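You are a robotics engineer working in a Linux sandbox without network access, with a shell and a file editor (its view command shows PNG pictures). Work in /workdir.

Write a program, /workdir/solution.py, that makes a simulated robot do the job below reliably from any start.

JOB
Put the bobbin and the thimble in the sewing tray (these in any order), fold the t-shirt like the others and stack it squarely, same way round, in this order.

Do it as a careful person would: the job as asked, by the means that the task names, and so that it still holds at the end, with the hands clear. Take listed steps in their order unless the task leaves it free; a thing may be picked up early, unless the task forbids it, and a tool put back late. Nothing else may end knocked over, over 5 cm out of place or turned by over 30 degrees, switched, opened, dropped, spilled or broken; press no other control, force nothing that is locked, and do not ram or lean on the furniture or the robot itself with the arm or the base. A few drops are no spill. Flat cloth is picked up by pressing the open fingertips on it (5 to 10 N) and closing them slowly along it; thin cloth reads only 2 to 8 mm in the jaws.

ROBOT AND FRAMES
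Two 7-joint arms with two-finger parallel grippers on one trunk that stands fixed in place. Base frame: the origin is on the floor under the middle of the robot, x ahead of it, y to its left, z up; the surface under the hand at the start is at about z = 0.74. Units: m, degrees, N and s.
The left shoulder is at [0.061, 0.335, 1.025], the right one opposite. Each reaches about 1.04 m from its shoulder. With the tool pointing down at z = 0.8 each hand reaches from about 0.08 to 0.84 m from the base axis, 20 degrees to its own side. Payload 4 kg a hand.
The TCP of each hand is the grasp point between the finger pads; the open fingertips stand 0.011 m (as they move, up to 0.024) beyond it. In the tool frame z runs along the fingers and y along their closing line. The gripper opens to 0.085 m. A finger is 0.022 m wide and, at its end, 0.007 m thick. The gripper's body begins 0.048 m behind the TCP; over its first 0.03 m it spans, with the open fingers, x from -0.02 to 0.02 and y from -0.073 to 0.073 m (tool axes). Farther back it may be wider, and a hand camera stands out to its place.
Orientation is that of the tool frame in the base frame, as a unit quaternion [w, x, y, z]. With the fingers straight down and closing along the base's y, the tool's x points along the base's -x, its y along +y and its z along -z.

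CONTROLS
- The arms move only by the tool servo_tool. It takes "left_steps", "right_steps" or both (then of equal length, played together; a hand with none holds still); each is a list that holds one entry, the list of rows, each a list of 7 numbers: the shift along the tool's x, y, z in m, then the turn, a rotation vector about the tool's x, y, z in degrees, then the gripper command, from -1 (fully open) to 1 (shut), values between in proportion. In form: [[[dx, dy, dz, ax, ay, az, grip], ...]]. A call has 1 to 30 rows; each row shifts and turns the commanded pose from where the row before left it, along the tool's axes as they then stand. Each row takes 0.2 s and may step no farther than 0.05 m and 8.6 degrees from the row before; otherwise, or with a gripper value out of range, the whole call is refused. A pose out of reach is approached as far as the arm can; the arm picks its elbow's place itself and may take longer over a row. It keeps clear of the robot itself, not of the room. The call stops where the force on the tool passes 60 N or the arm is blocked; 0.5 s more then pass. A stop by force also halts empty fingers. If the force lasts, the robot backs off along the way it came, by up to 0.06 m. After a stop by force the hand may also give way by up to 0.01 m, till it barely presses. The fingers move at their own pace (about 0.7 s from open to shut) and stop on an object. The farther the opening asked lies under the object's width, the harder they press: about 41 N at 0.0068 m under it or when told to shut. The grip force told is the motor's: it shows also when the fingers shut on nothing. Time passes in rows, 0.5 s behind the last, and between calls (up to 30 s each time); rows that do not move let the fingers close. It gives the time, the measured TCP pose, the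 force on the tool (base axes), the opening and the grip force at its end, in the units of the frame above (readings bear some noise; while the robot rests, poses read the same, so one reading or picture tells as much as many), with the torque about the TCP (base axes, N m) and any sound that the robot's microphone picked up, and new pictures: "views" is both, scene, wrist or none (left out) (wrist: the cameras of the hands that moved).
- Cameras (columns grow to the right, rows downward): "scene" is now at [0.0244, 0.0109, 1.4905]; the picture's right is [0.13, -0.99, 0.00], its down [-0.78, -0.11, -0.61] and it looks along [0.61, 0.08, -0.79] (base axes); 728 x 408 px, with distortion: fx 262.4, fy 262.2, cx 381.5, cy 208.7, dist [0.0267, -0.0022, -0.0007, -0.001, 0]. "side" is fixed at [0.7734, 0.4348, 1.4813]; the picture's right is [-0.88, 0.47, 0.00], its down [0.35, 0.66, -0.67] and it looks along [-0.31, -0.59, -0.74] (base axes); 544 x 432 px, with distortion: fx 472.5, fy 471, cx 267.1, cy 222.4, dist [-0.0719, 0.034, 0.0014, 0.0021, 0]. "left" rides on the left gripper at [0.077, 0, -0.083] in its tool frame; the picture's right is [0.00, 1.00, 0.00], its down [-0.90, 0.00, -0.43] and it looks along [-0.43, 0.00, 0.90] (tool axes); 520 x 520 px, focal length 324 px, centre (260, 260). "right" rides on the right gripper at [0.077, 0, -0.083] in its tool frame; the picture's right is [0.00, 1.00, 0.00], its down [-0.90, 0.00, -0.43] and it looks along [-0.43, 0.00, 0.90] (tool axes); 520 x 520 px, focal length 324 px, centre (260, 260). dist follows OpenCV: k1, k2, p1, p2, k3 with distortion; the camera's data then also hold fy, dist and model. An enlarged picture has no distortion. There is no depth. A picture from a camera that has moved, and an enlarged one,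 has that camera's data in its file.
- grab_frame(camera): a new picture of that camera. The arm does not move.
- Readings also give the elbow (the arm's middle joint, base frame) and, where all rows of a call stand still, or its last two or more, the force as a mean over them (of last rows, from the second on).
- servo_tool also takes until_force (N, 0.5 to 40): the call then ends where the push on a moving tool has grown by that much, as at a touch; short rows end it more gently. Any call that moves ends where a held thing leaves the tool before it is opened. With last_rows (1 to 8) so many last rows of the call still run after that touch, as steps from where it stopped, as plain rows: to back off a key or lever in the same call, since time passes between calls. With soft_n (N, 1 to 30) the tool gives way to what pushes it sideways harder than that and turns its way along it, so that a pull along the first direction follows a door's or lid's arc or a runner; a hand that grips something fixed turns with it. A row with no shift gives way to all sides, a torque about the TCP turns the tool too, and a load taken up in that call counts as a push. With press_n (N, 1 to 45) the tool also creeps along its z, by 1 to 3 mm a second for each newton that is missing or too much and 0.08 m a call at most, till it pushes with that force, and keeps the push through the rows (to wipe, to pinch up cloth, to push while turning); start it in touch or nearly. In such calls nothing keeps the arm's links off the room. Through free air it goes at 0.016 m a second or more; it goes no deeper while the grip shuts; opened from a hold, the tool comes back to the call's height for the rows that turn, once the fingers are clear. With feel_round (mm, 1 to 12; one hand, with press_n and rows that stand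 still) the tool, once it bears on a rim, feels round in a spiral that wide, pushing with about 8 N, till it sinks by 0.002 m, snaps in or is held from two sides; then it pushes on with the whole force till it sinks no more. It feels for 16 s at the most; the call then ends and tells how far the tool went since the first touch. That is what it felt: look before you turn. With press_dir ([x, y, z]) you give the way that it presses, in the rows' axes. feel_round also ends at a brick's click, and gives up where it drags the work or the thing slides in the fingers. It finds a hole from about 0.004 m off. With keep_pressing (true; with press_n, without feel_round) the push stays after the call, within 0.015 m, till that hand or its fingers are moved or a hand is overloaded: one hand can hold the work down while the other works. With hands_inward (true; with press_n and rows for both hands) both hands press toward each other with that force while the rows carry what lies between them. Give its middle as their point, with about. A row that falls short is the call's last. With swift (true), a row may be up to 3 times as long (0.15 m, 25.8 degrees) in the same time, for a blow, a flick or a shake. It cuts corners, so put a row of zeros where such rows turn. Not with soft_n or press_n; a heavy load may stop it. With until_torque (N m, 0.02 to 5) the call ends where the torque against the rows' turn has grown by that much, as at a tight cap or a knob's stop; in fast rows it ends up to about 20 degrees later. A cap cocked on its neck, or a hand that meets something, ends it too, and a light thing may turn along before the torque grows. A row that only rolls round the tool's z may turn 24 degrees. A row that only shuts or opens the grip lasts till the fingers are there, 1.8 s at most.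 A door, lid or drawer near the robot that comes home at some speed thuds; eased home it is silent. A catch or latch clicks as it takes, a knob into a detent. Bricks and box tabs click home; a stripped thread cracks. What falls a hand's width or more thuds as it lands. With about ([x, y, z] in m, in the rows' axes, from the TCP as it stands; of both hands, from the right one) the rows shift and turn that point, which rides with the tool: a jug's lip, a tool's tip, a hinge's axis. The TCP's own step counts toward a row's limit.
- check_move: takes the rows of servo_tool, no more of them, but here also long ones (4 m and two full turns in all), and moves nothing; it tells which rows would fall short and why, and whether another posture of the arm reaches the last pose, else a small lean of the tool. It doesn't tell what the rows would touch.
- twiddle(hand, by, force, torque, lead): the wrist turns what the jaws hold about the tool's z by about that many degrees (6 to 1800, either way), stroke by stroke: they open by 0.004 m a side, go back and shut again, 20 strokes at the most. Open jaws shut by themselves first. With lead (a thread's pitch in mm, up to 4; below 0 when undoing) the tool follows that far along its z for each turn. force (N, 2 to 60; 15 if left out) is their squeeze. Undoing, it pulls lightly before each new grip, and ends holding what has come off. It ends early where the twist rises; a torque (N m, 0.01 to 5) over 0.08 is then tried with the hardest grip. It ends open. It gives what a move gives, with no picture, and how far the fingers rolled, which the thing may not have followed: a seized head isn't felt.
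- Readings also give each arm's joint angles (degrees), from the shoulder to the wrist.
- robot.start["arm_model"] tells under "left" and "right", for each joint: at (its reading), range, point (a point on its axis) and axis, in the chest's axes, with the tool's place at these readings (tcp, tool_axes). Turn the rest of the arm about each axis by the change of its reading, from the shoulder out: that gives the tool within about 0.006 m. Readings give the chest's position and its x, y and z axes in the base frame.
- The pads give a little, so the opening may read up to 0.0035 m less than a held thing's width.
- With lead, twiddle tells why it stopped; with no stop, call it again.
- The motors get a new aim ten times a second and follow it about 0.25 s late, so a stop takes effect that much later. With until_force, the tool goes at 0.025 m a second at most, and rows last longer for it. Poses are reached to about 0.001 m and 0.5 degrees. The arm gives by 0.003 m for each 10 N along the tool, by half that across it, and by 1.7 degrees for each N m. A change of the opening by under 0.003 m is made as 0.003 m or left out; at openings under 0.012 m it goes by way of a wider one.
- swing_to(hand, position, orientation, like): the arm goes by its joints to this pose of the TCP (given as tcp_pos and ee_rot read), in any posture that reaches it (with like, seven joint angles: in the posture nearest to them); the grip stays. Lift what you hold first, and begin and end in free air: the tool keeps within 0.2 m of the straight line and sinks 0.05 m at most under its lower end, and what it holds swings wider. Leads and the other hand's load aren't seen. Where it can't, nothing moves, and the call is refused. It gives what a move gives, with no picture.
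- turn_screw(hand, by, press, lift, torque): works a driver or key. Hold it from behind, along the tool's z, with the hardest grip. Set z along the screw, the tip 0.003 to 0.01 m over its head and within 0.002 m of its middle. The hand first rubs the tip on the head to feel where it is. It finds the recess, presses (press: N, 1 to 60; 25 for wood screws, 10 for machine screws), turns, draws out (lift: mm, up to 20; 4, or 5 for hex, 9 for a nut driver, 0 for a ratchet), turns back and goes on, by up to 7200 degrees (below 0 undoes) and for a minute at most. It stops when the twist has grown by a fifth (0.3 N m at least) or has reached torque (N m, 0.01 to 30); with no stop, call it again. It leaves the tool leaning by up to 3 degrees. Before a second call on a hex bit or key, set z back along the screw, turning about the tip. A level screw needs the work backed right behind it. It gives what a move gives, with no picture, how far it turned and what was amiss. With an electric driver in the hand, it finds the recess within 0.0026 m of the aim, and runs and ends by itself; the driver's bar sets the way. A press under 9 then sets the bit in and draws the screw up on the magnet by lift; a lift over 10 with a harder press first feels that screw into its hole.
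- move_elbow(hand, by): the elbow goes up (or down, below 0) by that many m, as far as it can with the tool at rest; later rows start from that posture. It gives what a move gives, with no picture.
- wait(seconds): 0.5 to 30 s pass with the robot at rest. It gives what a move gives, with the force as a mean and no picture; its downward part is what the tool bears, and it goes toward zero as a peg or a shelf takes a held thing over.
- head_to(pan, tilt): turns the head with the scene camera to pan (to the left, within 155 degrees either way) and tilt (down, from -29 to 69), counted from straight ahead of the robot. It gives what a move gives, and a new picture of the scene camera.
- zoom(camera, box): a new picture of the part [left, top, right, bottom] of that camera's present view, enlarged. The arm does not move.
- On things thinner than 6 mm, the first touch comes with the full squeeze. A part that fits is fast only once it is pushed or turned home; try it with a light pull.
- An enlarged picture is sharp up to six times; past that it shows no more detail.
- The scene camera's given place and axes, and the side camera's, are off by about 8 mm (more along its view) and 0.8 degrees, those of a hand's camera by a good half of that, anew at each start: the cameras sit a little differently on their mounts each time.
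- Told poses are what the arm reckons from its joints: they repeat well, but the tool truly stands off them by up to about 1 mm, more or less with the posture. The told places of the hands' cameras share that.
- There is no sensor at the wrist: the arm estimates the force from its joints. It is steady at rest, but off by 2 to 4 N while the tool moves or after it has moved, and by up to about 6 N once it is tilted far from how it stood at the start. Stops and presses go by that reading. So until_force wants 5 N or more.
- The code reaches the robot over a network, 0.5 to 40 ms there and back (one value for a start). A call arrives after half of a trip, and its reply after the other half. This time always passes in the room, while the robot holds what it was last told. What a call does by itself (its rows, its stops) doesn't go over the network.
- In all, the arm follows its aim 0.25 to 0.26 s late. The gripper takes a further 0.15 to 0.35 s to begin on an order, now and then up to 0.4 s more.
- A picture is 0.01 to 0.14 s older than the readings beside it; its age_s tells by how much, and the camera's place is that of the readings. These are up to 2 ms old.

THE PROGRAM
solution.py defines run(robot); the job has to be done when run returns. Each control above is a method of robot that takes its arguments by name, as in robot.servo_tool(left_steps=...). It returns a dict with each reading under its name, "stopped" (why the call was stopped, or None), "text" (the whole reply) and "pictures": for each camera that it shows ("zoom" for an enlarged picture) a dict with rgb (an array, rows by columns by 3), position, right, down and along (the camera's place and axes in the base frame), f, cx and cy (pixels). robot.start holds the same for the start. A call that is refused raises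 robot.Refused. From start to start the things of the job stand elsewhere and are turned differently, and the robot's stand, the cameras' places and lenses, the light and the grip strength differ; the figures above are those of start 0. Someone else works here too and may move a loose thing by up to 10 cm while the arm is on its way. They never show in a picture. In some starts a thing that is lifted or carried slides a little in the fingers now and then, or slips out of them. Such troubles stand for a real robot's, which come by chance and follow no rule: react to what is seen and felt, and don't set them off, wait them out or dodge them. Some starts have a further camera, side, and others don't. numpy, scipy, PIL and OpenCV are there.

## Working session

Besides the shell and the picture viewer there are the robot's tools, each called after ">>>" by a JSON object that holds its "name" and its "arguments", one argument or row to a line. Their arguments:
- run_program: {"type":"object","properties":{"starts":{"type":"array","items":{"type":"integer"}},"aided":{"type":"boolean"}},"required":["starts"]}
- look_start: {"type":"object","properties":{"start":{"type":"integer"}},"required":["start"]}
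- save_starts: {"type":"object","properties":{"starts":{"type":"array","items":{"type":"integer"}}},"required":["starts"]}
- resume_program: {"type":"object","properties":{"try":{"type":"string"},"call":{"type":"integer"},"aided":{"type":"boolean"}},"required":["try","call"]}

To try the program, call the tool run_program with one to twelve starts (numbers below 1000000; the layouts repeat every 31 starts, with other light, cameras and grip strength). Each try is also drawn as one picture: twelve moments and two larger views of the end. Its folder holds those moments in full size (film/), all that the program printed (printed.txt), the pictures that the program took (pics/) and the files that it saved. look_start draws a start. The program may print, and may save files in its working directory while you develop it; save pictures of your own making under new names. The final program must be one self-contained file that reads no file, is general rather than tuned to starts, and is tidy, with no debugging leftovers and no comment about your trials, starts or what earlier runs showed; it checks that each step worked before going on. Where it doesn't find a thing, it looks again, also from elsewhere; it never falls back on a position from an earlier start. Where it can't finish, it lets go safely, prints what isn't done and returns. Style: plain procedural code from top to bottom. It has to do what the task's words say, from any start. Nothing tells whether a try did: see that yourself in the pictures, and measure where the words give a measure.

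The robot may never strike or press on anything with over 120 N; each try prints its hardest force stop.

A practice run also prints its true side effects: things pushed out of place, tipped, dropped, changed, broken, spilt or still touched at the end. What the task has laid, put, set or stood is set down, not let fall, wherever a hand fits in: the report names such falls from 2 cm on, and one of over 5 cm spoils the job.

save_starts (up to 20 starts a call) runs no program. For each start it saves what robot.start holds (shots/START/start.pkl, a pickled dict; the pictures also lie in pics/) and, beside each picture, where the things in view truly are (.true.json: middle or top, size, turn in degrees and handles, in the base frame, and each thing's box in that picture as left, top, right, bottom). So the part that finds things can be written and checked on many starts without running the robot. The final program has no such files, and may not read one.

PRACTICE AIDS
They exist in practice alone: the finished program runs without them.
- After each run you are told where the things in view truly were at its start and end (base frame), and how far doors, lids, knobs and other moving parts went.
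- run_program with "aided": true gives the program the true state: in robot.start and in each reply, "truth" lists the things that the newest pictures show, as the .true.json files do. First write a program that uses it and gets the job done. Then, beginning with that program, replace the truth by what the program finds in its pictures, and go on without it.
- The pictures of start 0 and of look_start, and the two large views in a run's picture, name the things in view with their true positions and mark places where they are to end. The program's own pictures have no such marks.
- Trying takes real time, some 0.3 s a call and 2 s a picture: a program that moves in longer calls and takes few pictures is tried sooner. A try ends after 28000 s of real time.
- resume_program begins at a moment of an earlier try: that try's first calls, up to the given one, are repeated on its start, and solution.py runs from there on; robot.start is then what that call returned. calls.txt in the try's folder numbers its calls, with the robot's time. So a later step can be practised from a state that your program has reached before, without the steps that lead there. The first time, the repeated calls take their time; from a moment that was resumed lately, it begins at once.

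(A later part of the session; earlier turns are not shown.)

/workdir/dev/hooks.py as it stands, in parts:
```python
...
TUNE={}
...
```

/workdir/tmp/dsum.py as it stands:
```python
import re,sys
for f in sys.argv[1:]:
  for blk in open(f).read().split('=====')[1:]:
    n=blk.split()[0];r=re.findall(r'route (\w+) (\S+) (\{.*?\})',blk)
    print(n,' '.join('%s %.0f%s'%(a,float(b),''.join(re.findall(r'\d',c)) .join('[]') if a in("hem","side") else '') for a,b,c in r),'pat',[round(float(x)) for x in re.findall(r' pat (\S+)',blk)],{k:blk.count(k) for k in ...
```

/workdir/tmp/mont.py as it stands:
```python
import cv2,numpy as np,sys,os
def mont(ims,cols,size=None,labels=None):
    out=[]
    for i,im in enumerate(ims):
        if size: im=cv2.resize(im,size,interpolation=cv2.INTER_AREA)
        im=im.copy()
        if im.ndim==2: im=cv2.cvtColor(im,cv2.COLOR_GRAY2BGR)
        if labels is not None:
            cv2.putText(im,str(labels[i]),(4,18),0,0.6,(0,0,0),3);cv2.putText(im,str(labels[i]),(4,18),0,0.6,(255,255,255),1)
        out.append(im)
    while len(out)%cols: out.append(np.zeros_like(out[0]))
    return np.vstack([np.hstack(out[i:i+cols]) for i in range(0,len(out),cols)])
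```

>>> {"name": "run_program", "arguments": {
  "starts": [0,1,2,3,4,5,6,7,8,9,11,12]
}}

```text
start 0: the program ran to its end; ended at 429 s after 201 calls; force stops 0; side effects: none; picture: runs/041_start0/film.png
truly, at the start (base frame, m): bobbin middle [0.543, -0.034, 0.759], turned -164.0 degrees; tee tray top [0.632, 0.14, 0.744], turned 0.0 degrees; thimble middle [0.504, 0.032, 0.751], turned 64.0 degrees; baby t-shirt middle [0.728, -0.117, 0.763], its own corners (two of the hem, then the upper outer ends) [[0.775, -0.174, 0.775], [0.625, -0.151, 0.742], [0.73, -0.02, 0.741], [0.797, -0.16, 0.767]], the middle of its top edge [0.786, -0.173, 0.742], 25% lying open; reel divider middle [0.517, 0.29, 0.771], turned 0.0 degrees; end cheek middle [0.555, 0.275, 0.771], turned 0.0 degrees; reel divider middle [0.593, 0.29, 0.771], turned 0.0 degrees; sewing tray middle [0.632, 0.14, 0.754], turned 0.0 degrees; reel divider middle [0.631, 0.29, 0.771], turned 0.0 degrees; upright holder middle [0.612, 0.29, 0.747], turned 0.0 degrees; end cheek middle [0.669, 0.275, 0.771], turned 0.0 degrees; reel divider middle [0.707, 0.29, 0.771], turned 0.0 degrees
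truly, at the end (base frame, m): bobbin middle [0.606, 0.14, 0.763], turned -134.0 degrees; tee tray top [0.632, 0.14, 0.744], turned 0.0 degrees; thimble middle [0.658, 0.14, 0.755], turned 95.0 degrees; baby t-shirt middle [0.723, -0.329, 0.792], its own corners (two of the hem, then the upper outer ends) [[0.763, -0.277, 0.785], [0.787, -0.4, 0.782], [0.705, -0.291, 0.797], [0.729, -0.346, 0.788]], the middle of its top edge [0.83, -0.344, 0.779], 32% lying open; guide bar middle [0.486, 0.475, 0.764], turned -180.0 degrees; rod knob middle [0.518, 0.475, 0.759], turned -180.0 degrees; rod holder middle [0.517, 0.475, 0.752], turned -90.0 degrees; reel rod middle [0.55, 0.478, 0.764], turned -180.0 degrees; reel divider middle [0.517, 0.29, 0.771], turned 0.0 degrees; end cheek middle [0.555, 0.275, 0.771], turned 0.0 degrees; reel divider middle [0.593, 0.29, 0.771], turned 0.0 degrees; reel divider middle [0.631, 0.29, 0.771], turned 0.0 degrees; upright holder middle [0.612, 0.29, 0.747], turned 0.0 degrees; dispenser board middle [0.681, 0.475, 0.75], turned -90.0 degrees; end cheek middle [0.669, 0.275, 0.771], turned 0.0 degrees; folded baby t-shirt middle [0.737, -0.322, 0.77], turned -83.0 degrees

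start 1: the program ran to its end; ended at 542 s after 211 calls; force stops 0; side effects: none; picture: runs/041_start1/film.png
truly, at the start (base frame, m): bobbin middle [0.41, -0.063, 0.759], turned 29.0 degrees; tee tray top [0.532, 0.14, 0.744], turned 0.0 degrees; thimble middle [0.453, -0.006, 0.751], turned -49.0 degrees; baby t-shirt middle [0.579, -0.047, 0.763], its own corners (two of the hem, then the upper outer ends) [[0.636, -0.095, 0.775], [0.484, -0.1, 0.742], [0.563, 0.049, 0.741], [0.655, -0.077, 0.767]], the middle of its top edge [0.647, -0.091, 0.742], 25% lying open; folded baby t-shirt middle [0.507, -0.346, 0.77], turned -66.0 degrees; folded baby t-shirt middle [0.513, -0.334, 0.75], turned -69.0 degrees; sewing tray middle [0.532, 0.14, 0.754], turned 0.0 degrees; end cheek middle [0.455, 0.275, 0.771], turned 0.0 degrees; reel divider middle [0.417, 0.29, 0.771], turned 0.0 degrees; reel divider middle [0.493, 0.29, 0.771], turned 0.0 degrees; reel divider middle [0.531, 0.29, 0.771], turned 0.0 degrees; end cheek middle [0.569, 0.275, 0.771], turned 0.0 degrees; upright holder middle [0.512, 0.29, 0.747], turned 0.0 degrees; reel divider middle [0.607, 0.29, 0.771], turned 0.0 degrees
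truly, at the end (base frame, m): bobbin middle [0.506, 0.139, 0.763], turned 88.0 degrees; tee tray top [0.532, 0.14, 0.744], turned 0.0 degrees; thimble middle [0.559, 0.139, 0.755], turned -4.0 degrees; baby t-shirt middle [0.518, -0.346, 0.793], its own corners (two of the hem, then the upper outer ends) [[0.556, -0.249, 0.771], [0.581, -0.374, 0.781], [0.531, -0.357, 0.801], [0.536, -0.371, 0.785]], the middle of its top edge [0.604, -0.334, 0.769], 28% lying open; guide bar middle [0.385, 0.475, 0.764], turned -180.0 degrees; rod knob middle [0.417, 0.475, 0.759], turned -180.0 degrees; reel rod middle [0.449, 0.478, 0.764], turned -180.0 degrees; folded baby t-shirt middle [0.507, -0.346, 0.77], turned -66.0 degrees; rod holder middle [0.417, 0.475, 0.752], turned -90.0 degrees; folded baby t-shirt middle [0.513, -0.334, 0.75], turned -69.0 degrees; reel divider middle [0.417, 0.29, 0.771], turned 0.0 degrees; end cheek middle [0.455, 0.275, 0.771], turned 0.0 degrees; reel divider middle [0.493, 0.29, 0.771], turned 0.0 degrees; reel divider middle [0.531, 0.29, 0.771], turned 0.0 degrees; dispenser board middle [0.581, 0.475, 0.75], turned -90.0 degrees; upright holder middle [0.512, 0.29, 0.747], turned 0.0 degrees

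start 2: the program ran to its end; ended at 513 s after 205 calls; force stops 0; side effects: none; picture: runs/041_start2/film.png
truly, at the start (base frame, m): bobbin middle [0.351, -0.08, 0.759], turned 168.0 degrees; tee tray top [0.432, 0.14, 0.744], turned 0.0 degrees; thimble middle [0.369, -0.288, 0.751], turned 134.0 degrees; baby t-shirt middle [0.55, -0.131, 0.763], its own corners (two of the hem, then the upper outer ends) [[0.603, -0.183, 0.775], [0.451, -0.176, 0.742], [0.541, -0.034, 0.741], [0.623, -0.167, 0.767]], the middle of its top edge [0.614, -0.18, 0.742], 25% lying open; folded baby t-shirt middle [0.496, -0.361, 0.77], turned -86.0 degrees; folded baby t-shirt middle [0.506, -0.355, 0.75], turned -88.0 degrees; sewing tray middle [0.432, 0.14, 0.754], turned 0.0 degrees; end cheek middle [0.355, 0.275, 0.771], turned 0.0 degrees; reel divider middle [0.393, 0.29, 0.771], turned 0.0 degrees; reel divider middle [0.431, 0.29, 0.771], turned 0.0 degrees; reel divider middle [0.317, 0.29, 0.771], turned 0.0 degrees; end cheek middle [0.469, 0.275, 0.771], turned 0.0 degrees; upright holder middle [0.412, 0.29, 0.747], turned 0.0 degrees; reel divider middle [0.507, 0.29, 0.771], turned 0.0 degrees
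truly, at the end (base frame, m): bobbin middle [0.407, 0.141, 0.763], turned -132.0 degrees; tee tray top [0.432, 0.14, 0.744], turned 0.0 degrees; thimble middle [0.459, 0.141, 0.755], turned 118.0 degrees; baby t-shirt middle [0.469, -0.359, 0.792], its own corners (two of the hem, then the upper outer ends) [[0.546, -0.302, 0.792], [0.543, -0.403, 0.782], [0.472, -0.337, 0.79], [0.479, -0.398, 0.793]], the middle of its top edge [0.561, -0.343, 0.782], 30% lying open; reel rod middle [0.35, 0.478, 0.764], turned -180.0 degrees; folded baby t-shirt middle [0.496, -0.361, 0.77], turned -86.0 degrees; guide bar middle [0.286, 0.475, 0.764], turned -180.0 degrees; rod holder middle [0.317, 0.475, 0.752], turned -90.0 degrees; folded baby t-shirt middle [0.506, -0.355, 0.75], turned -88.0 degrees; dispenser board middle [0.481, 0.475, 0.75], turned -90.0 degrees; reel divider middle [0.393, 0.29, 0.771], turned 0.0 degrees; reel divider middle [0.431, 0.29, 0.771], turned 0.0 degrees; end cheek middle [0.355, 0.275, 0.771], turned 0.0 degrees; reel divider middle [0.317, 0.29, 0.771], turned 0.0 degrees; end cheek middle [0.469, 0.275, 0.771], turned 0.0 degrees; upright holder middle [0.412, 0.29, 0.747], turned 0.0 degrees

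start 3: the program ran to its end; ended at 490 s after 210 calls; force stops 0; side effects: none; picture: runs/041_start3/film.png
truly, at the start (base frame, m): bobbin middle [0.308, 0.007, 0.759], turned -77.0 degrees; tee tray top [0.432, 0.14, 0.744], turned 0.0 degrees; thimble middle [0.286, -0.13, 0.751], turned 156.0 degrees; baby t-shirt middle [0.488, -0.17, 0.763], its own corners (two of the hem, then the upper outer ends) [[0.542, -0.22, 0.775], [0.39, -0.217, 0.742], [0.477, -0.073, 0.741], [0.562, -0.204, 0.767]], the middle of its top edge [0.553, -0.218, 0.742], 25% lying open; folded baby t-shirt middle [0.492, -0.349, 0.77], turned -93.0 degrees; sewing tray middle [0.432, 0.14, 0.754], turned 0.0 degrees; folded baby t-shirt middle [0.5, -0.349, 0.75], turned -96.0 degrees; reel divider middle [0.507, 0.29, 0.771], turned 0.0 degrees; end cheek middle [0.469, 0.275, 0.771], turned 0.0 degrees; reel divider middle [0.431, 0.29, 0.771], turned 0.0 degrees; reel divider middle [0.393, 0.29, 0.771], turned 0.0 degrees; upright holder middle [0.412, 0.29, 0.747], turned 0.0 degrees; end cheek middle [0.355, 0.275, 0.771], turned 0.0 degrees; reel divider middle [0.317, 0.29, 0.771], turned 0.0 degrees; dispenser leaflet middle [0.711, 0.475, 0.873], turned -90.0 degrees; dispenser board middle [0.481, 0.475, 0.75], turned -90.0 degrees
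truly, at the end (base frame, m): bobbin middle [0.404, 0.139, 0.763], turned -18.0 degrees; tee tray top [0.432, 0.14, 0.744], turned 0.0 degrees; thimble middle [0.458, 0.139, 0.755], turned -144.0 degrees; baby t-shirt middle [0.486, -0.347, 0.792], its own corners (two of the hem, then the upper outer ends) [[0.563, -0.301, 0.788], [0.548, -0.409, 0.792], [0.485, -0.32, 0.789], [0.469, -0.377, 0.785]], the middle of its top edge [0.576, -0.342, 0.784], 29% lying open; reel rod middle [0.349, 0.478, 0.764], turned -180.0 degrees; folded baby t-shirt middle [0.492, -0.349, 0.77], turned -93.0 degrees; rod knob middle [0.317, 0.475, 0.759], turned -180.0 degrees; guide bar middle [0.285, 0.475, 0.764], turned -180.0 degrees; rod holder middle [0.317, 0.475, 0.752], turned -90.0 degrees; folded baby t-shirt middle [0.5, -0.349, 0.75], turned -96.0 degrees; dispenser board middle [0.481, 0.475, 0.75], turned -90.0 degrees; reel divider middle [0.393, 0.29, 0.771], turned 0.0 degrees; reel divider middle [0.431, 0.29, 0.771], turned 0.0 degrees; end cheek middle [0.355, 0.275, 0.771], turned 0.0 degrees; reel divider middle [0.317, 0.29, 0.771], turned 0.0 degrees; end cheek middle [0.469, 0.275, 0.771], turned 0.0 degrees

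start 4: the program ran to its end; ended at 508 s after 211 calls; force stops 0; side effects: none; picture: runs/041_start4/film.png
truly, at the start (base frame, m): bobbin middle [0.612, -0.089, 0.759], turned -114.0 degrees; tee tray top [0.632, 0.09, 0.744], turned 0.0 degrees; thimble middle [0.523, 0.012, 0.751], turned -98.0 degrees; baby t-shirt middle [0.703, -0.172, 0.763], its own corners (two of the hem, then the upper outer ends) [[0.744, -0.234, 0.775], [0.597, -0.196, 0.742], [0.714, -0.076, 0.741], [0.767, -0.222, 0.767]], the middle of its top edge [0.755, -0.234, 0.742], 25% lying open; reel divider middle [0.517, 0.24, 0.771], turned 0.0 degrees; end cheek middle [0.555, 0.225, 0.771], turned 0.0 degrees; reel divider middle [0.593, 0.24, 0.771], turned 0.0 degrees; reel divider middle [0.631, 0.24, 0.771], turned 0.0 degrees; upright holder middle [0.612, 0.24, 0.747], turned 0.0 degrees; end cheek middle [0.669, 0.225, 0.771], turned 0.0 degrees; sewing tray middle [0.632, 0.09, 0.754], turned 0.0 degrees; folded baby t-shirt middle [0.609, -0.388, 0.77], turned -112.0 degrees; reel divider middle [0.707, 0.24, 0.771], turned 0.0 degrees; folded baby t-shirt middle [0.617, -0.392, 0.75], turned -114.0 degrees; guide bar middle [0.486, 0.425, 0.764], turned -180.0 degrees; rod knob middle [0.517, 0.425, 0.759], turned -180.0 degrees
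truly, at the end (base frame, m): bobbin middle [0.605, 0.091, 0.763], turned -144.0 degrees; tee tray top [0.632, 0.09, 0.744], turned 0.0 degrees; thimble middle [0.66, 0.091, 0.755], turned -68.0 degrees; baby t-shirt middle [0.587, -0.377, 0.793], its own corners (two of the hem, then the upper outer ends) [[0.643, -0.33, 0.782], [0.62, -0.451, 0.783], [0.596, -0.34, 0.801], [0.592, -0.379, 0.797]], the middle of its top edge [0.681, -0.43, 0.788], 32% lying open; guide bar middle [0.486, 0.425, 0.764], turned -180.0 degrees; rod knob middle [0.517, 0.425, 0.759], turned -180.0 degrees; reel rod middle [0.55, 0.428, 0.764], turned -180.0 degrees; rod holder middle [0.517, 0.425, 0.752], turned -90.0 degrees; folded baby t-shirt middle [0.609, -0.388, 0.77], turned -112.0 degrees; reel divider middle [0.517, 0.24, 0.771], turned 0.0 degrees; folded baby t-shirt middle [0.617, -0.392, 0.75], turned -114.0 degrees; end cheek middle [0.555, 0.225, 0.771], turned 0.0 degrees; reel divider middle [0.593, 0.24, 0.771], turned 0.0 degrees; dispenser board middle [0.681, 0.425, 0.75], turned -90.0 degrees; reel divider middle [0.631, 0.24, 0.771], turned 0.0 degrees; upright holder middle [0.612, 0.24, 0.747], turned 0.0 degrees

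start 5: the program ran to its end; ended at 465 s after 201 calls; force stops 0; side effects: none; picture: runs/041_start5/film.png
truly, at the start (base frame, m): bobbin middle [0.388, -0.159, 0.759], turned -26.0 degrees; tee tray top [0.482, 0.09, 0.744], turned 0.0 degrees; thimble middle [0.386, -0.308, 0.751], turned -72.0 degrees; baby t-shirt middle [0.574, -0.179, 0.763], its own corners (two of the hem, then the upper outer ends) [[0.645, -0.2, 0.775], [0.508, -0.265, 0.742], [0.521, -0.097, 0.741], [0.656, -0.176, 0.767]], the middle of its top edge [0.654, -0.192, 0.742], 25% lying open; sewing tray middle [0.482, 0.09, 0.754], turned 0.0 degrees; folded baby t-shirt middle [0.601, -0.376, 0.77], turned -87.0 degrees; reel divider middle [0.443, 0.24, 0.771], turned 0.0 degrees; end cheek middle [0.405, 0.225, 0.771], turned 0.0 degrees; reel divider middle [0.481, 0.24, 0.771], turned 0.0 degrees; end cheek middle [0.519, 0.225, 0.771], turned 0.0 degrees; reel divider middle [0.367, 0.24, 0.771], turned 0.0 degrees; folded baby t-shirt middle [0.611, -0.371, 0.75], turned -89.0 degrees; reel divider middle [0.557, 0.24, 0.771], turned 0.0 degrees; upright holder middle [0.462, 0.24, 0.747], turned 0.0 degrees
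truly, at the end (base frame, m): bobbin middle [0.458, 0.091, 0.763], turned -41.0 degrees; tee tray top [0.482, 0.09, 0.744], turned 0.0 degrees; thimble middle [0.51, 0.091, 0.755], turned -73.0 degrees; baby t-shirt middle [0.586, -0.378, 0.793], its own corners (two of the hem, then the upper outer ends) [[0.644, -0.309, 0.782], [0.648, -0.431, 0.782], [0.606, -0.372, 0.795], [0.584, -0.384, 0.79]], the middle of its top edge [0.681, -0.378, 0.783], 29% lying open; reel rod middle [0.4, 0.428, 0.764], turned -180.0 degrees; guide bar middle [0.336, 0.425, 0.764], turned -180.0 degrees; rod knob middle [0.368, 0.425, 0.759], turned -180.0 degrees; rod holder middle [0.367, 0.425, 0.752], turned -90.0 degrees; dispenser board middle [0.531, 0.425, 0.75], turned -90.0 degrees; reel divider middle [0.367, 0.24, 0.771], turned 0.0 degrees; reel divider middle [0.443, 0.24, 0.771], turned 0.0 degrees; end cheek middle [0.405, 0.225, 0.771], turned 0.0 degrees; reel divider middle [0.481, 0.24, 0.771], turned 0.0 degrees; folded baby t-shirt middle [0.602, -0.376, 0.77], turned -87.0 degrees; upright holder middle [0.462, 0.24, 0.747], turned 0.0 degrees; end cheek middle [0.519, 0.225, 0.771], turned 0.0 degrees

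start 6: the program ran to its end; ended at 450 s after 193 calls; force stops 0; side effects: none; picture: runs/041_start6/film.png
truly, at the start (base frame, m): bobbin middle [0.608, -0.175, 0.759], turned -174.0 degrees; tee tray top [0.632, 0.04, 0.744], turned 0.0 degrees; thimble middle [0.417, -0.244, 0.751], turned 21.0 degrees; baby t-shirt middle [0.715, -0.252, 0.763], its own corners (two of the hem, then the upper outer ends) [[0.765, -0.307, 0.775], [0.614, -0.292, 0.742], [0.711, -0.155, 0.741], [0.786, -0.292, 0.767]], the middle of its top edge [0.776, -0.305, 0.742], 25% lying open; sewing tray middle [0.632, 0.04, 0.754], turned 0.0 degrees; end cheek middle [0.555, 0.175, 0.771], turned 0.0 degrees; reel divider middle [0.517, 0.19, 0.771], turned 0.0 degrees; reel divider middle [0.593, 0.19, 0.771], turned 0.0 degrees; reel divider middle [0.631, 0.19, 0.771], turned 0.0 degrees; end cheek middle [0.669, 0.175, 0.771], turned 0.0 degrees; upright holder middle [0.612, 0.19, 0.747], turned 0.0 degrees; reel divider middle [0.707, 0.19, 0.771], turned 0.0 degrees; folded baby t-shirt middle [0.78, -0.457, 0.77], turned -76.0 degrees
truly, at the end (base frame, m): bobbin middle [0.605, 0.041, 0.763], turned 170.0 degrees; tee tray top [0.632, 0.04, 0.744], turned 0.0 degrees; thimble middle [0.654, 0.039, 0.755], turned 51.0 degrees; baby t-shirt middle [0.756, -0.46, 0.791], its own corners (two of the hem, then the upper outer ends) [[0.806, -0.395, 0.783], [0.844, -0.516, 0.787], [0.739, -0.423, 0.798], [0.775, -0.483, 0.785]], the middle of its top edge [0.856, -0.436, 0.782], 30% lying open; guide bar middle [0.486, 0.375, 0.764], turned -180.0 degrees; rod knob middle [0.518, 0.375, 0.759], turned -180.0 degrees; reel rod middle [0.55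, 0.378, 0.764], turned -180.0 degrees; rod holder middle [0.517, 0.375, 0.752], turned -90.0 degrees; reel divider middle [0.517, 0.19, 0.771], turned 0.0 degrees; end cheek middle [0.555, 0.175, 0.771], turned 0.0 degrees; dispenser board middle [0.681, 0.375, 0.75], turned -90.0 degrees; reel divider middle [0.593, 0.19, 0.771], turned 0.0 degrees

start 7: the program ran to its end; ended at 481 s after 215 calls; force stops 0; side effects: none; picture: runs/041_start7/film.png
truly, at the start (base frame, m): bobbin middle [0.435, -0.226, 0.759], turned 47.0 degrees; tee tray top [0.582, 0.09, 0.744], turned 0.0 degrees; thimble middle [0.41, -0.076, 0.751], turned -172.0 degrees; baby t-shirt middle [0.593, -0.136, 0.763], its own corners (two of the hem, then the upper outer ends) [[0.627, -0.202, 0.775], [0.485, -0.148, 0.742], [0.614, -0.041, 0.741], [0.652, -0.193, 0.767]], the middle of its top edge [0.638, -0.203, 0.742], 25% lying open; reel divider middle [0.467, 0.24, 0.771], turned 0.0 degrees; end cheek middle [0.505, 0.225, 0.771], turned 0.0 degrees; folded baby t-shirt middle [0.556, -0.402, 0.77], turned -75.0 degrees; reel divider middle [0.543, 0.24, 0.771], turned 0.0 degrees; sewing tray middle [0.582, 0.09, 0.754], turned 0.0 degrees; reel divider middle [0.581, 0.24, 0.771], turned 0.0 degrees; folded baby t-shirt middle [0.564, -0.391, 0.75], turned -77.0 degrees; upright holder middle [0.562, 0.24, 0.747], turned 0.0 degrees; end cheek middle [0.619, 0.225, 0.771], turned 0.0 degrees; reel divider middle [0.657, 0.24, 0.771], turned 0.0 degrees; guide bar middle [0.436, 0.425, 0.764], turned -180.0 degrees; rod knob middle [0.468, 0.425, 0.759], turned -180.0 degrees
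truly, at the end (base frame, m): bobbin middle [0.557, 0.092, 0.763], turned -1.0 degrees; tee tray top [0.582, 0.09, 0.744], turned 0.0 degrees; thimble middle [0.611, 0.09, 0.755], turned -132.0 degrees; baby t-shirt middle [0.53, -0.408, 0.792], its own corners (two of the hem, then the upper outer ends) [[0.575, -0.337, 0.782], [0.59, -0.437, 0.786], [0.551, -0.43, 0.797], [0.545, -0.448, 0.795]], the middle of its top edge [0.633, -0.384, 0.782], 30% lying open; guide bar middle [0.436, 0.425, 0.764], turned -180.0 degrees; rod knob middle [0.468, 0.425, 0.759], turned -180.0 degrees; reel rod middle [0.5, 0.428, 0.764], turned -180.0 degrees; rod holder middle [0.467, 0.425, 0.752], turned -90.0 degrees; folded baby t-shirt middle [0.556, -0.402, 0.77], turned -75.0 degrees; folded baby t-shirt middle [0.564, -0.391, 0.75], turned -77.0 degrees; reel divider middle [0.467, 0.24, 0.771], turned 0.0 degrees; end cheek middle [0.505, 0.225, 0.771], turned 0.0 degrees; reel divider middle [0.543, 0.24, 0.771], turned 0.0 degrees; dispenser board middle [0.631, 0.425, 0.75], turned -90.0 degrees; reel divider middle [0.581, 0.24, 0.771], turned 0.0 degrees; upright holder middle [0.562, 0.24, 0.747], turned 0.0 degrees

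start 8: the program ran to its end; ended at 446 s after 187 calls; force stops 0; side effects: none; picture: runs/041_start8/film.png
truly, at the start (base frame, m): bobbin middle [0.555, -0.222, 0.759], turned -71.0 degrees; tee tray top [0.682, 0.04, 0.744], turned 0.0 degrees; thimble middle [0.674, -0.127, 0.751], turned -154.0 degrees; baby t-shirt middle [0.751, -0.216, 0.763], its own corners (two of the hem, then the upper outer ends) [[0.813, -0.256, 0.775], [0.663, -0.28, 0.742], [0.722, -0.123, 0.741], [0.83, -0.236, 0.767]], the middle of its top edge [0.823, -0.251, 0.742], 25% lying open; reel divider middle [0.567, 0.19, 0.771], turned 0.0 degrees; end cheek middle [0.605, 0.175, 0.771], turned 0.0 degrees; reel divider middle [0.643, 0.19, 0.771], turned 0.0 degrees; sewing tray middle [0.682, 0.04, 0.754], turned 0.0 degrees; reel divider middle [0.681, 0.19, 0.771], turned 0.0 degrees; upright holder middle [0.662, 0.19, 0.747], turned 0.0 degrees; folded baby t-shirt middle [0.698, -0.453, 0.77], turned -92.0 degrees; end cheek middle [0.719, 0.175, 0.771], turned 0.0 degrees
truly, at the end (base frame, m): bobbin middle [0.657, 0.039, 0.763], turned -86.0 degrees; tee tray top [0.682, 0.041, 0.744], turned 0.0 degrees; thimble middle [0.711, 0.039, 0.755], turned -167.0 degrees; baby t-shirt middle [0.695, -0.457, 0.793], its own corners (two of the hem, then the upper outer ends) [[0.763, -0.4, 0.782], [0.743, -0.504, 0.782], [0.677, -0.425, 0.792], [0.71, -0.489, 0.786]], the middle of its top edge [0.79, -0.472, 0.777], 29% lying open; guide bar middle [0.536, 0.375, 0.764], turned -180.0 degrees; rod knob middle [0.567, 0.375, 0.759], turned -180.0 degrees; reel rod middle [0.6, 0.378, 0.764], turned -180.0 degrees; rod holder middle [0.567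, 0.375, 0.752], turned -90.0 degrees; reel divider middle [0.567, 0.19, 0.771], turned 0.0 degrees; folded baby t-shirt middle [0.698, -0.453, 0.77], turned -92.0 degrees; folded baby t-shirt middle [0.706, -0.452, 0.75], turned -94.0 degrees; end cheek middle [0.605, 0.175, 0.771], turned 0.0 degrees

start 9: the program ran to its end; ended at 461 s after 208 calls; force stops 0; side effects: none; picture: runs/041_start9/film.png
truly, at the start (base frame, m): bobbin middle [0.456, 0.015, 0.759], turned -32.0 degrees; tee tray top [0.582, 0.14, 0.744], turned 0.0 degrees; thimble middle [0.544, -0.222, 0.751], turned -56.0 degrees; baby t-shirt middle [0.693, -0.075, 0.763], its own corners (two of the hem, then the upper outer ends) [[0.737, -0.134, 0.775], [0.589, -0.104, 0.742], [0.699, 0.022, 0.741], [0.76, -0.121, 0.767]], the middle of its top edge [0.749, -0.133, 0.742], 25% lying open; folded baby t-shirt middle [0.617, -0.396, 0.77], turned -88.0 degrees; folded baby t-shirt middle [0.625, -0.393, 0.75], turned -91.0 degrees; sewing tray middle [0.582, 0.14, 0.754], turned 0.0 degrees; reel divider middle [0.467, 0.29, 0.771], turned 0.0 degrees; end cheek middle [0.505, 0.275, 0.771], turned 0.0 degrees; reel divider middle [0.543, 0.29, 0.771], turned 0.0 degrees; reel divider middle [0.581, 0.29, 0.771], turned 0.0 degrees; upright holder middle [0.562, 0.29, 0.747], turned 0.0 degrees; end cheek middle [0.619, 0.275, 0.771], turned 0.0 degrees; reel divider middle [0.657, 0.29, 0.771], turned 0.0 degrees
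truly, at the end (base frame, m): bobbin middle [0.556, 0.139, 0.763], turned 14.0 degrees; tee tray top [0.582, 0.14, 0.744], turned 0.0 degrees; thimble middle [0.609, 0.139, 0.755], turned -71.0 degrees; baby t-shirt middle [0.607, -0.398, 0.793], its own corners (two of the hem, then the upper outer ends) [[0.652, -0.346, 0.782], [0.657, -0.467, 0.785], [0.6, -0.375, 0.804], [0.62, -0.4, 0.791]], the middle of its top edge [0.711, -0.415, 0.783], 31% lying open; guide bar middle [0.435, 0.475, 0.764], turned -180.0 degrees; rod knob middle [0.467, 0.475, 0.759], turned -180.0 degrees; reel rod middle [0.499, 0.478, 0.764], turned -180.0 degrees; rod holder middle [0.467, 0.475, 0.752], turned -90.0 degrees; reel divider middle [0.467, 0.29, 0.771], turned 0.0 degrees; end cheek middle [0.505, 0.275, 0.771], turned 0.0 degrees; folded baby t-shirt middle [0.617, -0.396, 0.77], turned -88.0 degrees; reel divider middle [0.543, 0.29, 0.771], turned 0.0 degrees; folded baby t-shirt middle [0.625, -0.393, 0.75], turned -91.0 degrees; reel divider middle [0.581, 0.29, 0.771], turned 0.0 degrees; upright holder middle [0.562, 0.29, 0.747], turned 0.0 degrees; dispenser board middle [0.631, 0.475, 0.75], turned -90.0 degrees

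start 11: the program ran to its end; ended at 491 s after 204 calls; force stops 0; side effects: none; picture: runs/041_start11/film.png
truly, at the start (base frame, m): bobbin middle [0.382, -0.12, 0.759], turned -58.0 degrees; tee tray top [0.532, 0.14, 0.744], turned 0.0 degrees; thimble middle [0.388, 0.052, 0.751], turned 49.0 degrees; baby t-shirt middle [0.539, -0.112, 0.763], its own corners (two of the hem, then the upper outer ends) [[0.592, -0.163, 0.775], [0.441, -0.158, 0.742], [0.529, -0.015, 0.741], [0.613, -0.147, 0.767]], the middle of its top edge [0.603, -0.16, 0.742], 25% lying open; folded baby t-shirt middle [0.573, -0.333, 0.77], turned -117.0 degrees; folded baby t-shirt middle [0.581, -0.335, 0.75], turned -120.0 degrees; reel divider middle [0.493, 0.29, 0.771], turned 0.0 degrees; end cheek middle [0.455, 0.275, 0.771], turned 0.0 degrees; reel divider middle [0.531, 0.29, 0.771], turned 0.0 degrees; end cheek middle [0.569, 0.275, 0.771], turned 0.0 degrees; reel divider middle [0.417, 0.29, 0.771], turned 0.0 degrees; reel divider middle [0.607, 0.29, 0.771], turned 0.0 degrees; upright holder middle [0.512, 0.29, 0.747], turned 0.0 degrees; sewing tray middle [0.532, 0.14, 0.754], turned 0.0 degrees; rod knob middle [0.417, 0.475, 0.759], turned -180.0 degrees; guide bar middle [0.385, 0.475, 0.764], turned -180.0 degrees
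truly, at the end (base frame, m): bobbin middle [0.5, 0.14, 0.759], turned 0.0 degrees; tee tray top [0.532, 0.14, 0.744], turned 0.0 degrees; thimble middle [0.558, 0.139, 0.755], turned 95.0 degrees; baby t-shirt middle [0.553, -0.321, 0.789], its own corners (two of the hem, then the upper outer ends) [[0.659, -0.285, 0.764], [0.588, -0.411, 0.786], [0.573, -0.304, 0.789], [0.524, -0.356, 0.786]], the middle of its top edge [0.646, -0.354, 0.782], 31% lying open; guide bar middle [0.385, 0.475, 0.764], turned -180.0 degrees; rod knob middle [0.417, 0.475, 0.759], turned -180.0 degrees; reel rod middle [0.449, 0.478, 0.764], turned -180.0 degrees; rod holder middle [0.417, 0.475, 0.752], turned -90.0 degrees; reel divider middle [0.417, 0.29, 0.771], turned 0.0 degrees; folded baby t-shirt middle [0.57, -0.349, 0.77], turned -129.0 degrees; end cheek middle [0.455, 0.275, 0.771], turned 0.0 degrees; reel divider middle [0.493, 0.29, 0.771], turned 0.0 degrees; folded baby t-shirt middle [0.59, -0.343, 0.75], turned -123.0 degrees; reel divider middle [0.531, 0.29, 0.771], turned 0.0 degrees; dispenser board middle [0.581, 0.475, 0.75], turned -90.0 degrees; upright holder middle [0.512, 0.29, 0.747], turned 0.0 degrees

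start 12: the program ran to its end; ended at 226 s after 92 calls; force stops 0; side effects: baby tee is still touched; picture: runs/041_start12/film.png
truly, at the start (base frame, m): bobbin middle [0.572, -0.124, 0.759], turned 1.0 degrees; tee tray top [0.632, 0.04, 0.744], turned 0.0 degrees; thimble middle [0.449, -0.119, 0.751], turned -21.0 degrees; baby t-shirt middle [0.654, -0.223, 0.763], its own corners (two of the hem, then the upper outer ends) [[0.716, -0.263, 0.775], [0.567, -0.288, 0.742], [0.625, -0.13, 0.741], [0.733, -0.243, 0.767]], the middle of its top edge [0.726, -0.258, 0.742], 24% lying open; reel divider middle [0.517, 0.19, 0.771], turned 0.0 degrees; end cheek middle [0.555, 0.175, 0.771], turned 0.0 degrees; reel divider middle [0.593, 0.19, 0.771], turned 0.0 degrees; sewing tray middle [0.632, 0.04, 0.754], turned 0.0 degrees; folded baby t-shirt middle [0.633, -0.424, 0.77], turned -107.0 degrees; reel divider middle [0.631, 0.19, 0.771], turned 0.0 degrees; upright holder middle [0.612, 0.19, 0.747], turned 0.0 degrees; folded baby t-shirt middle [0.641, -0.431, 0.75], turned -109.0 degrees; end cheek middle [0.669, 0.175, 0.771], turned 0.0 degrees; guide bar middle [0.486, 0.375, 0.764], turned -180.0 degrees; reel divider middle [0.707, 0.19, 0.771], turned 0.0 degrees; rod knob middle [0.517, 0.375, 0.759], turned -180.0 degrees
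truly, at the end (base frame, m): bobbin middle [0.607, 0.038, 0.763], turned 2.0 degrees; tee tray top [0.632, 0.04, 0.744], turned 0.0 degrees; thimble middle [0.661, 0.039, 0.755], turned 24.0 degrees; baby t-shirt middle [0.361, 0.474, 0.78], its own corners (two of the hem, then the upper outer ends) [[0.317, 0.496, 0.601], [0.301, 0.493, 0.735], [0.368, 0.477, 1.02], [0.393, 0.487, 0.61]], the middle of its top edge [0.343, 0.431, 0.808], 10% lying open; guide bar middle [0.486, 0.375, 0.764], turned -180.0 degrees; rod knob middle [0.517, 0.375, 0.759], turned -180.0 degrees; reel rod middle [0.55, 0.378, 0.764], turned -180.0 degrees; rod holder middle [0.517, 0.375, 0.752], turned -90.0 degrees; reel divider middle [0.517, 0.19, 0.771], turned 0.0 degrees; end cheek middle [0.555, 0.175, 0.771], turned 0.0 degrees; dispenser board middle [0.681, 0.375, 0.75], turned -90.0 degrees; reel divider middle [0.593, 0.19, 0.771], turned 0.0 degrees
Not done: the shirt is not to be seen
```

```bash
cd /workdir; python3 tmp/dsum.py tmp/d1.txt tmp/d2.txt; cat > tmp/s.sh <<'EOF'
for d in $(ls -d /workdir/runs/$1_start* | sort -t t -k3 -n); do echo "== ${d##*start} $(grep -m1 TUNE $d/log.txt | cut -d' ' -f3- | tr -d "' ")"; awk '$2=="pinch"{printf "%s%.1f ", substr($3,1,1), $(NF-1)*1000} $2=="route"{printf "[%s %.0f] ",$3,$4} $2=="scooped"{printf "sc%.1f ",$3*1000} $2=="STOP"||$2=="GIVEUP"||/Error/{printf "<%s> ", substr($0,1,100)} END{print ""}' $d/log.txt; grep -E "^[0-9]+ side-?1" $d/log.txt | sed -E 's/.*\[\[(.*)\]\].*/\1/; s/0\.//g; s/ +/ /g' | tr '\n' '|'; echo; done
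EOF
sh tmp/s.sh 041
```

```text
24 lay 4 side 15[00] hem 4[00] first 12 slide 0 stack 4 pat [0] {}
10 lay 23 side 40[10] first 17 slide 11 hem 10[00] first 1155 slide 0 stack 6 pat [0] {}
6 lay 11 side 21[10] hem 6[00] stack 5 pat [0] {}
8 lay 14 side 19[10] hem 5[00] stack 4 pat [0] {}
28 lay 1 side 12[00] first 18 slide 1 hem 6[00] first 1033 slide 0 stack 5 pat [0] {}
12 lay 5 side 15[00] first 40 slide 0 hem 25[10] first 1025 slide 0 stack 4 pat [0] {}
23 lay 9 side 48[00] hem 4[00] first 29 slide 0 stack 3 pat [0] {'ARMSGAP': 1}
16 lay 6 side 36[00] hem 7[10] stack 3 pat [0] {}
22 lay 1019 lay 11 side 15[00] first 23 slide 2 hem 9[00] first 1393 slide 0 stack 4 pat [0] {}
4 lay 5 side 12[00] first 37 slide 3 hem 18[10] stack 6 pat [0] {}
9 lay 6 side 12[00] hem 6[00] first 1053 slide 0 stack 4 pat [0] {}
27 lay 5 side 11[00] first 21 slide 0 hem 7[00] first 1042 slide 0 stack 4 pat [0] {}
30 lay 35 side 18[10] first 23 slide 0 hem 15[00] stack 5 pat [0] {}
15 lay 13 side 50[10] hem 6[00] stack 9 pat [0] {'ARMSGAP': 1}
0 lay 8 side 11[00] hem 5[00] first 1029 slide 0 stack 6 pat [0] {}
1 lay 4 side 14[00] first 37 slide 0 hem 6[00] first 1265 slide 0 stack 6 pat [0] {}
2 lay 3 side 20[10] hem 8[00] first 1034 slide 0 stack 3 pat [0] {'tight': 2}
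3 lay 4 side 12[00] first 14 slide 0 hem 5[00] first 1057 slide 0 stack 7 pat [0] {}
5 lay 10 side 12[00] hem 5[00] first 1078 slide 0 stack 5 pat [0] {}
7 lay 2 side 12[00] hem 11[00] stack 6 pat [0] {'tight': 1}
11 lay 3 side 34[00] hem 6[00] first 1110 slide 0 stack 4 pat [0] {}
13 lay 10 side 10[00] hem 9[00] first 18 slide 0 stack 6 pat [0] {}
17 lay 4 side 12[00] hem 8[00] first 1061 slide 0 stack 5 pat [0] {}
18 lay 19 side 18[10] first 29 slide 0 hem 13[00] stack 6 pat [0] {'tight': 1}
19 lay 5 side 15[00] hem 4[00] first 1022 slide 0 stack 4 pat [0] {}
20 lay 7 side 13[00] first 14 slide 3 hem 10[00] first 1094 slide 0 stack 3 pat [0] {'tight': 1}
21 lay 8 side 26[00] hem 6[10] first 1265 slide 0 stack 5 pat [0] {'tight': 1}
25 lay 3 side 10[00] first 17 slide 1 hem 11[00] first 1326 slide 0 stack 5 pat [0] {}
26 lay 11 side 3[00] first 16 slide 1 hem 11[00] first 36 slide 0 stack 4 pat [0] {}
29 lay 3 side 26[00] hem 5[00] first 1035 slide 0 stack 5 pat [0] {}
== 0 {film:1,under:0.03,w1:0.021,w2:0.03}
[lay 6] l0.0 l1.9 r2.2 [side 10] l1.5 r1.9 [hem 4] l2.2 r3.3 [first 1025] [slide 0] [stack 4] sc5.2 
-089 -091 -09 -089 -086 -085 -079] [ 114 12 125 124 181 202 143|-086 -087 -086 -083 -081 -079 -072] [ 084 09 091 084 081 081 078|
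== 1 {film:1,under:0.05,w1:0.021,w2:0.03}
[lay 5] l0.0 l2.1 r2.3 [side 11] l2.1 r2.7 [first 20] [slide 2] [hem 13] l2.7 r4.4 [first 1061] [slide 0] [stack 7] sc4.4 
-083 -082 -08 -078 -078 -076 -073] [ 111 12 123 126 181 204 142|-062 -064 -068 -068 -07 -07 -067] [ 076 077 086 089 084 082 081|
== 2 {film:1,under:0.03,w1:0.028,w2:0.03}
[lay 8] l1.6 r2.3 [side 11] l3.1 r3.1 [first 12] [slide 1] <319 STOP stopped in row 3 (right hand): the held thing left the tool; the commanded pose is now the > [hem 6] l3.6 r4.4 [first 1062] [slide 0] [stack 3] sc6.8 
-089 -092 -095 -098 -099 -099 -095] [ 117 12 124 125 182 202 138|-081 -084 -087 -089 -089 -088 -084] [ 077 083 083 082 078 079 078|
== 3 {film:1,under:0.05,w1:0.028,w2:0.03}
[lay 6] l2.0 r2.4 [side 11] l2.4 r2.7 [first 54] [slide 1] <306 STOP stopped in row 3 (left hand): the held thing left the tool; the commanded pose is now the m> [hem 9] l3.2 r3.2 [first 1396] [slide 0] [stack 3] sc7.1 
-087 -091 -095 -098 -098 -098 -095] [ 117 12 123 125 183 203 138|-082 -085 -088 -09 -089 -088 -083] [ 077 083 084 082 078 078 076|
== 4 {film:1,under:0.03,w1:0.021,w2:0.022}
[lay 6] l0.0 l2.9 r2.3 [side 12] l1.7 r1.7 [first 21] [slide 2] <321 STOP stopped in row 3 (right hand): the held thing left the tool; the commanded pose is now the > [hem 12] l2.3 r3.2 [first 1350] [slide 0] [stack 4] sc7.2 
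-08 -079 -08 -076 -075 -073 -067] [ 109 119 124 127 182 205 14 |-077 -076 -077 -072 -07 -068 -061] [ 069 079 089 089 085 084 081|
== 5 {film:1,under:0.05,w1:0.021,w2:0.022}
[lay 7] l0.0 l2.0 r2.5 [side 16] l1.5 r2.5 [hem 7] l2.0 r3.2 [first 27] [slide 0] [stack 5] sc6.7 
-078 -077 -077 -076 -074 -074 -071] [ 111 119 125 126 181 205 142|-066 -066 -069 -069 -068 -068 -065] [ 08 091 096 088 084 084 077|
== 6 {film:1,under:0.03,w1:0.028,w2:0.022}
[lay 13] l0.8 l2.0 r2.3 [side 16] l2.0 r2.3 [hem 10] l0.0 l2.0 r3.5 [stack 4] sc6.6 <422 STOP stopped in row 2 (right hand): the held thing left the tool; the commanded pose is now the > 
-08 -079 -079 -079 -079 -077 -073] [ 11 119 124 128 181 204 144|-055 -059 -063 -064 -065 -064 -058] [ 084 089 092 089 086 086 082|
== 7 {film:1,under:0.05,w1:0.028,w2:0.022}
<116 STOP stopped in row 6 (left hand): the held thing left the tool; the commanded pose is now the m> [lay 1014] [lay 7] l0.0 l2.0 r2.4 [side 18] l2.4 r2.4 [hem 6] l2.8 r2.8 [first 22] [slide 0] <383 STOP stopped in row 3 (left hand): the held thing left the tool; the commanded pose is now the m> [stack 5] sc8.4 
-079 -078 -079 -074 -076 -074 -069] [ 111 12 124 127 181 205 144|-067 -068 -071 -069 -067 -065 -058] [ 079 087 093 087 08 077 078|
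== 8 {film:1,under:0.03,w1:0.021,w2:0.026}
[lay 20] l0.9 l2.0 r2.4 [side 18] l1.5 r2.0 [hem 10] l2.0 r5.9 [stack 3] sc4.8 
-08 -079 -078 -079 -078 -077 -073] [ 113 12 124 125 182 204 142|-072 -075 -076 -076 -075 -074 -07 ] [ 076 081 087 085 079 078 076|
== 9 {film:1,under:0.05,w1:0.021,w2:0.026}
[lay 8] l0.0 l2.0 r2.4 [side 11] l2.0 r2.0 [hem 8] l3.6 r5.6 [first 1054] [slide 0] [stack 4] sc4.4 
-078 -076 -077 -076 -075 -076 -072] [ 112 119 124 126 181 204 143|-073 -072 -074 -072 -071 -071 -065] [ 081 09 094 09 087 086 08 |
== 11 {film:1,under:0.03,w1:0.028,w2:0.026}
<98 STOP stopped in row 12 (left hand): the held thing left the tool; the commanded pose is now the m> [lay 4] l1.6 r2.4 [side 34] l2.9 r2.4 [hem 7] l3.2 r3.2 [first 13] [slide 0] [stack 4] sc6.4 
-091 -096 -098 -099 -099 -099 -094] [ 119 119 121 124 182 204 143|-085 -088 -09 -089 -088 -089 -084] [ 077 08 082 08 077 075 072|
== 12 {film:1,under:0.05,w1:0.028,w2:0.026}
[lay 6] l1.8 r2.4 <226 GIVEUP the shirt is not to be seen> 
```

```bash
cd /workdir && cat > tmp/g.py <<'EOF'
import sys; sys.path.insert(0,'/workdir/tmp')
from mont import *
import glob,re
# g.py run starts patterns size cols
sz=int(sys.argv[4]);ims=[];lab=[];pats=sys.argv[3].split(',')
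runs=sorted(glob.glob(f'/workdir/runs/{sys.argv[1]}_*'),key=lambda r:int(r.split('start')[-1]))
if sys.argv[2]!='all': runs=[f'/workdir/runs/{sys.argv[1]}_start{s}' for s in sys.argv[2].split(',')]
for r in runs:
  for p in pats:
    for q in p.split('|'):
      fs=sorted(glob.glob(f'{r}/{q.rstrip("^")}.jpg'),key=lambda f:int(([0]+re.findall(r'(\d+)\.jpg',f))[-1]))
      if fs: break
    ims.append(cv2.resize(cv2.imread(fs[0 if q[-1]=='^' else -1]),(sz,sz),interpolation=cv2.INTER_AREA) if fs else np.zeros((sz,sz,3),np.uint8));lab.append(r.split('start')[-1] if p==pats[0] else '')
cv2.imwrite('/workdir/tmp/a.png',mont(ims,int(sys.argv[5]) if len(sys.argv)>5 else len(pats),None,lab))
EOF
python3 tmp/g.py 041 0,1,2,3,4,5,6,7,8,9,11 'side-1_*,side1_*,bundle_*,end' 230 8; ls runs/041*/mside01.jpg
```

```text
runs/041_start0/mside01.jpg
runs/041_start1/mside01.jpg
runs/041_start11/mside01.jpg
runs/041_start2/mside01.jpg
runs/041_start3/mside01.jpg
runs/041_start4/mside01.jpg
runs/041_start5/mside01.jpg
runs/041_start6/mside01.jpg
runs/041_start7/mside01.jpg
runs/041_start8/mside01.jpg
runs/041_start9/mside01.jpg
```

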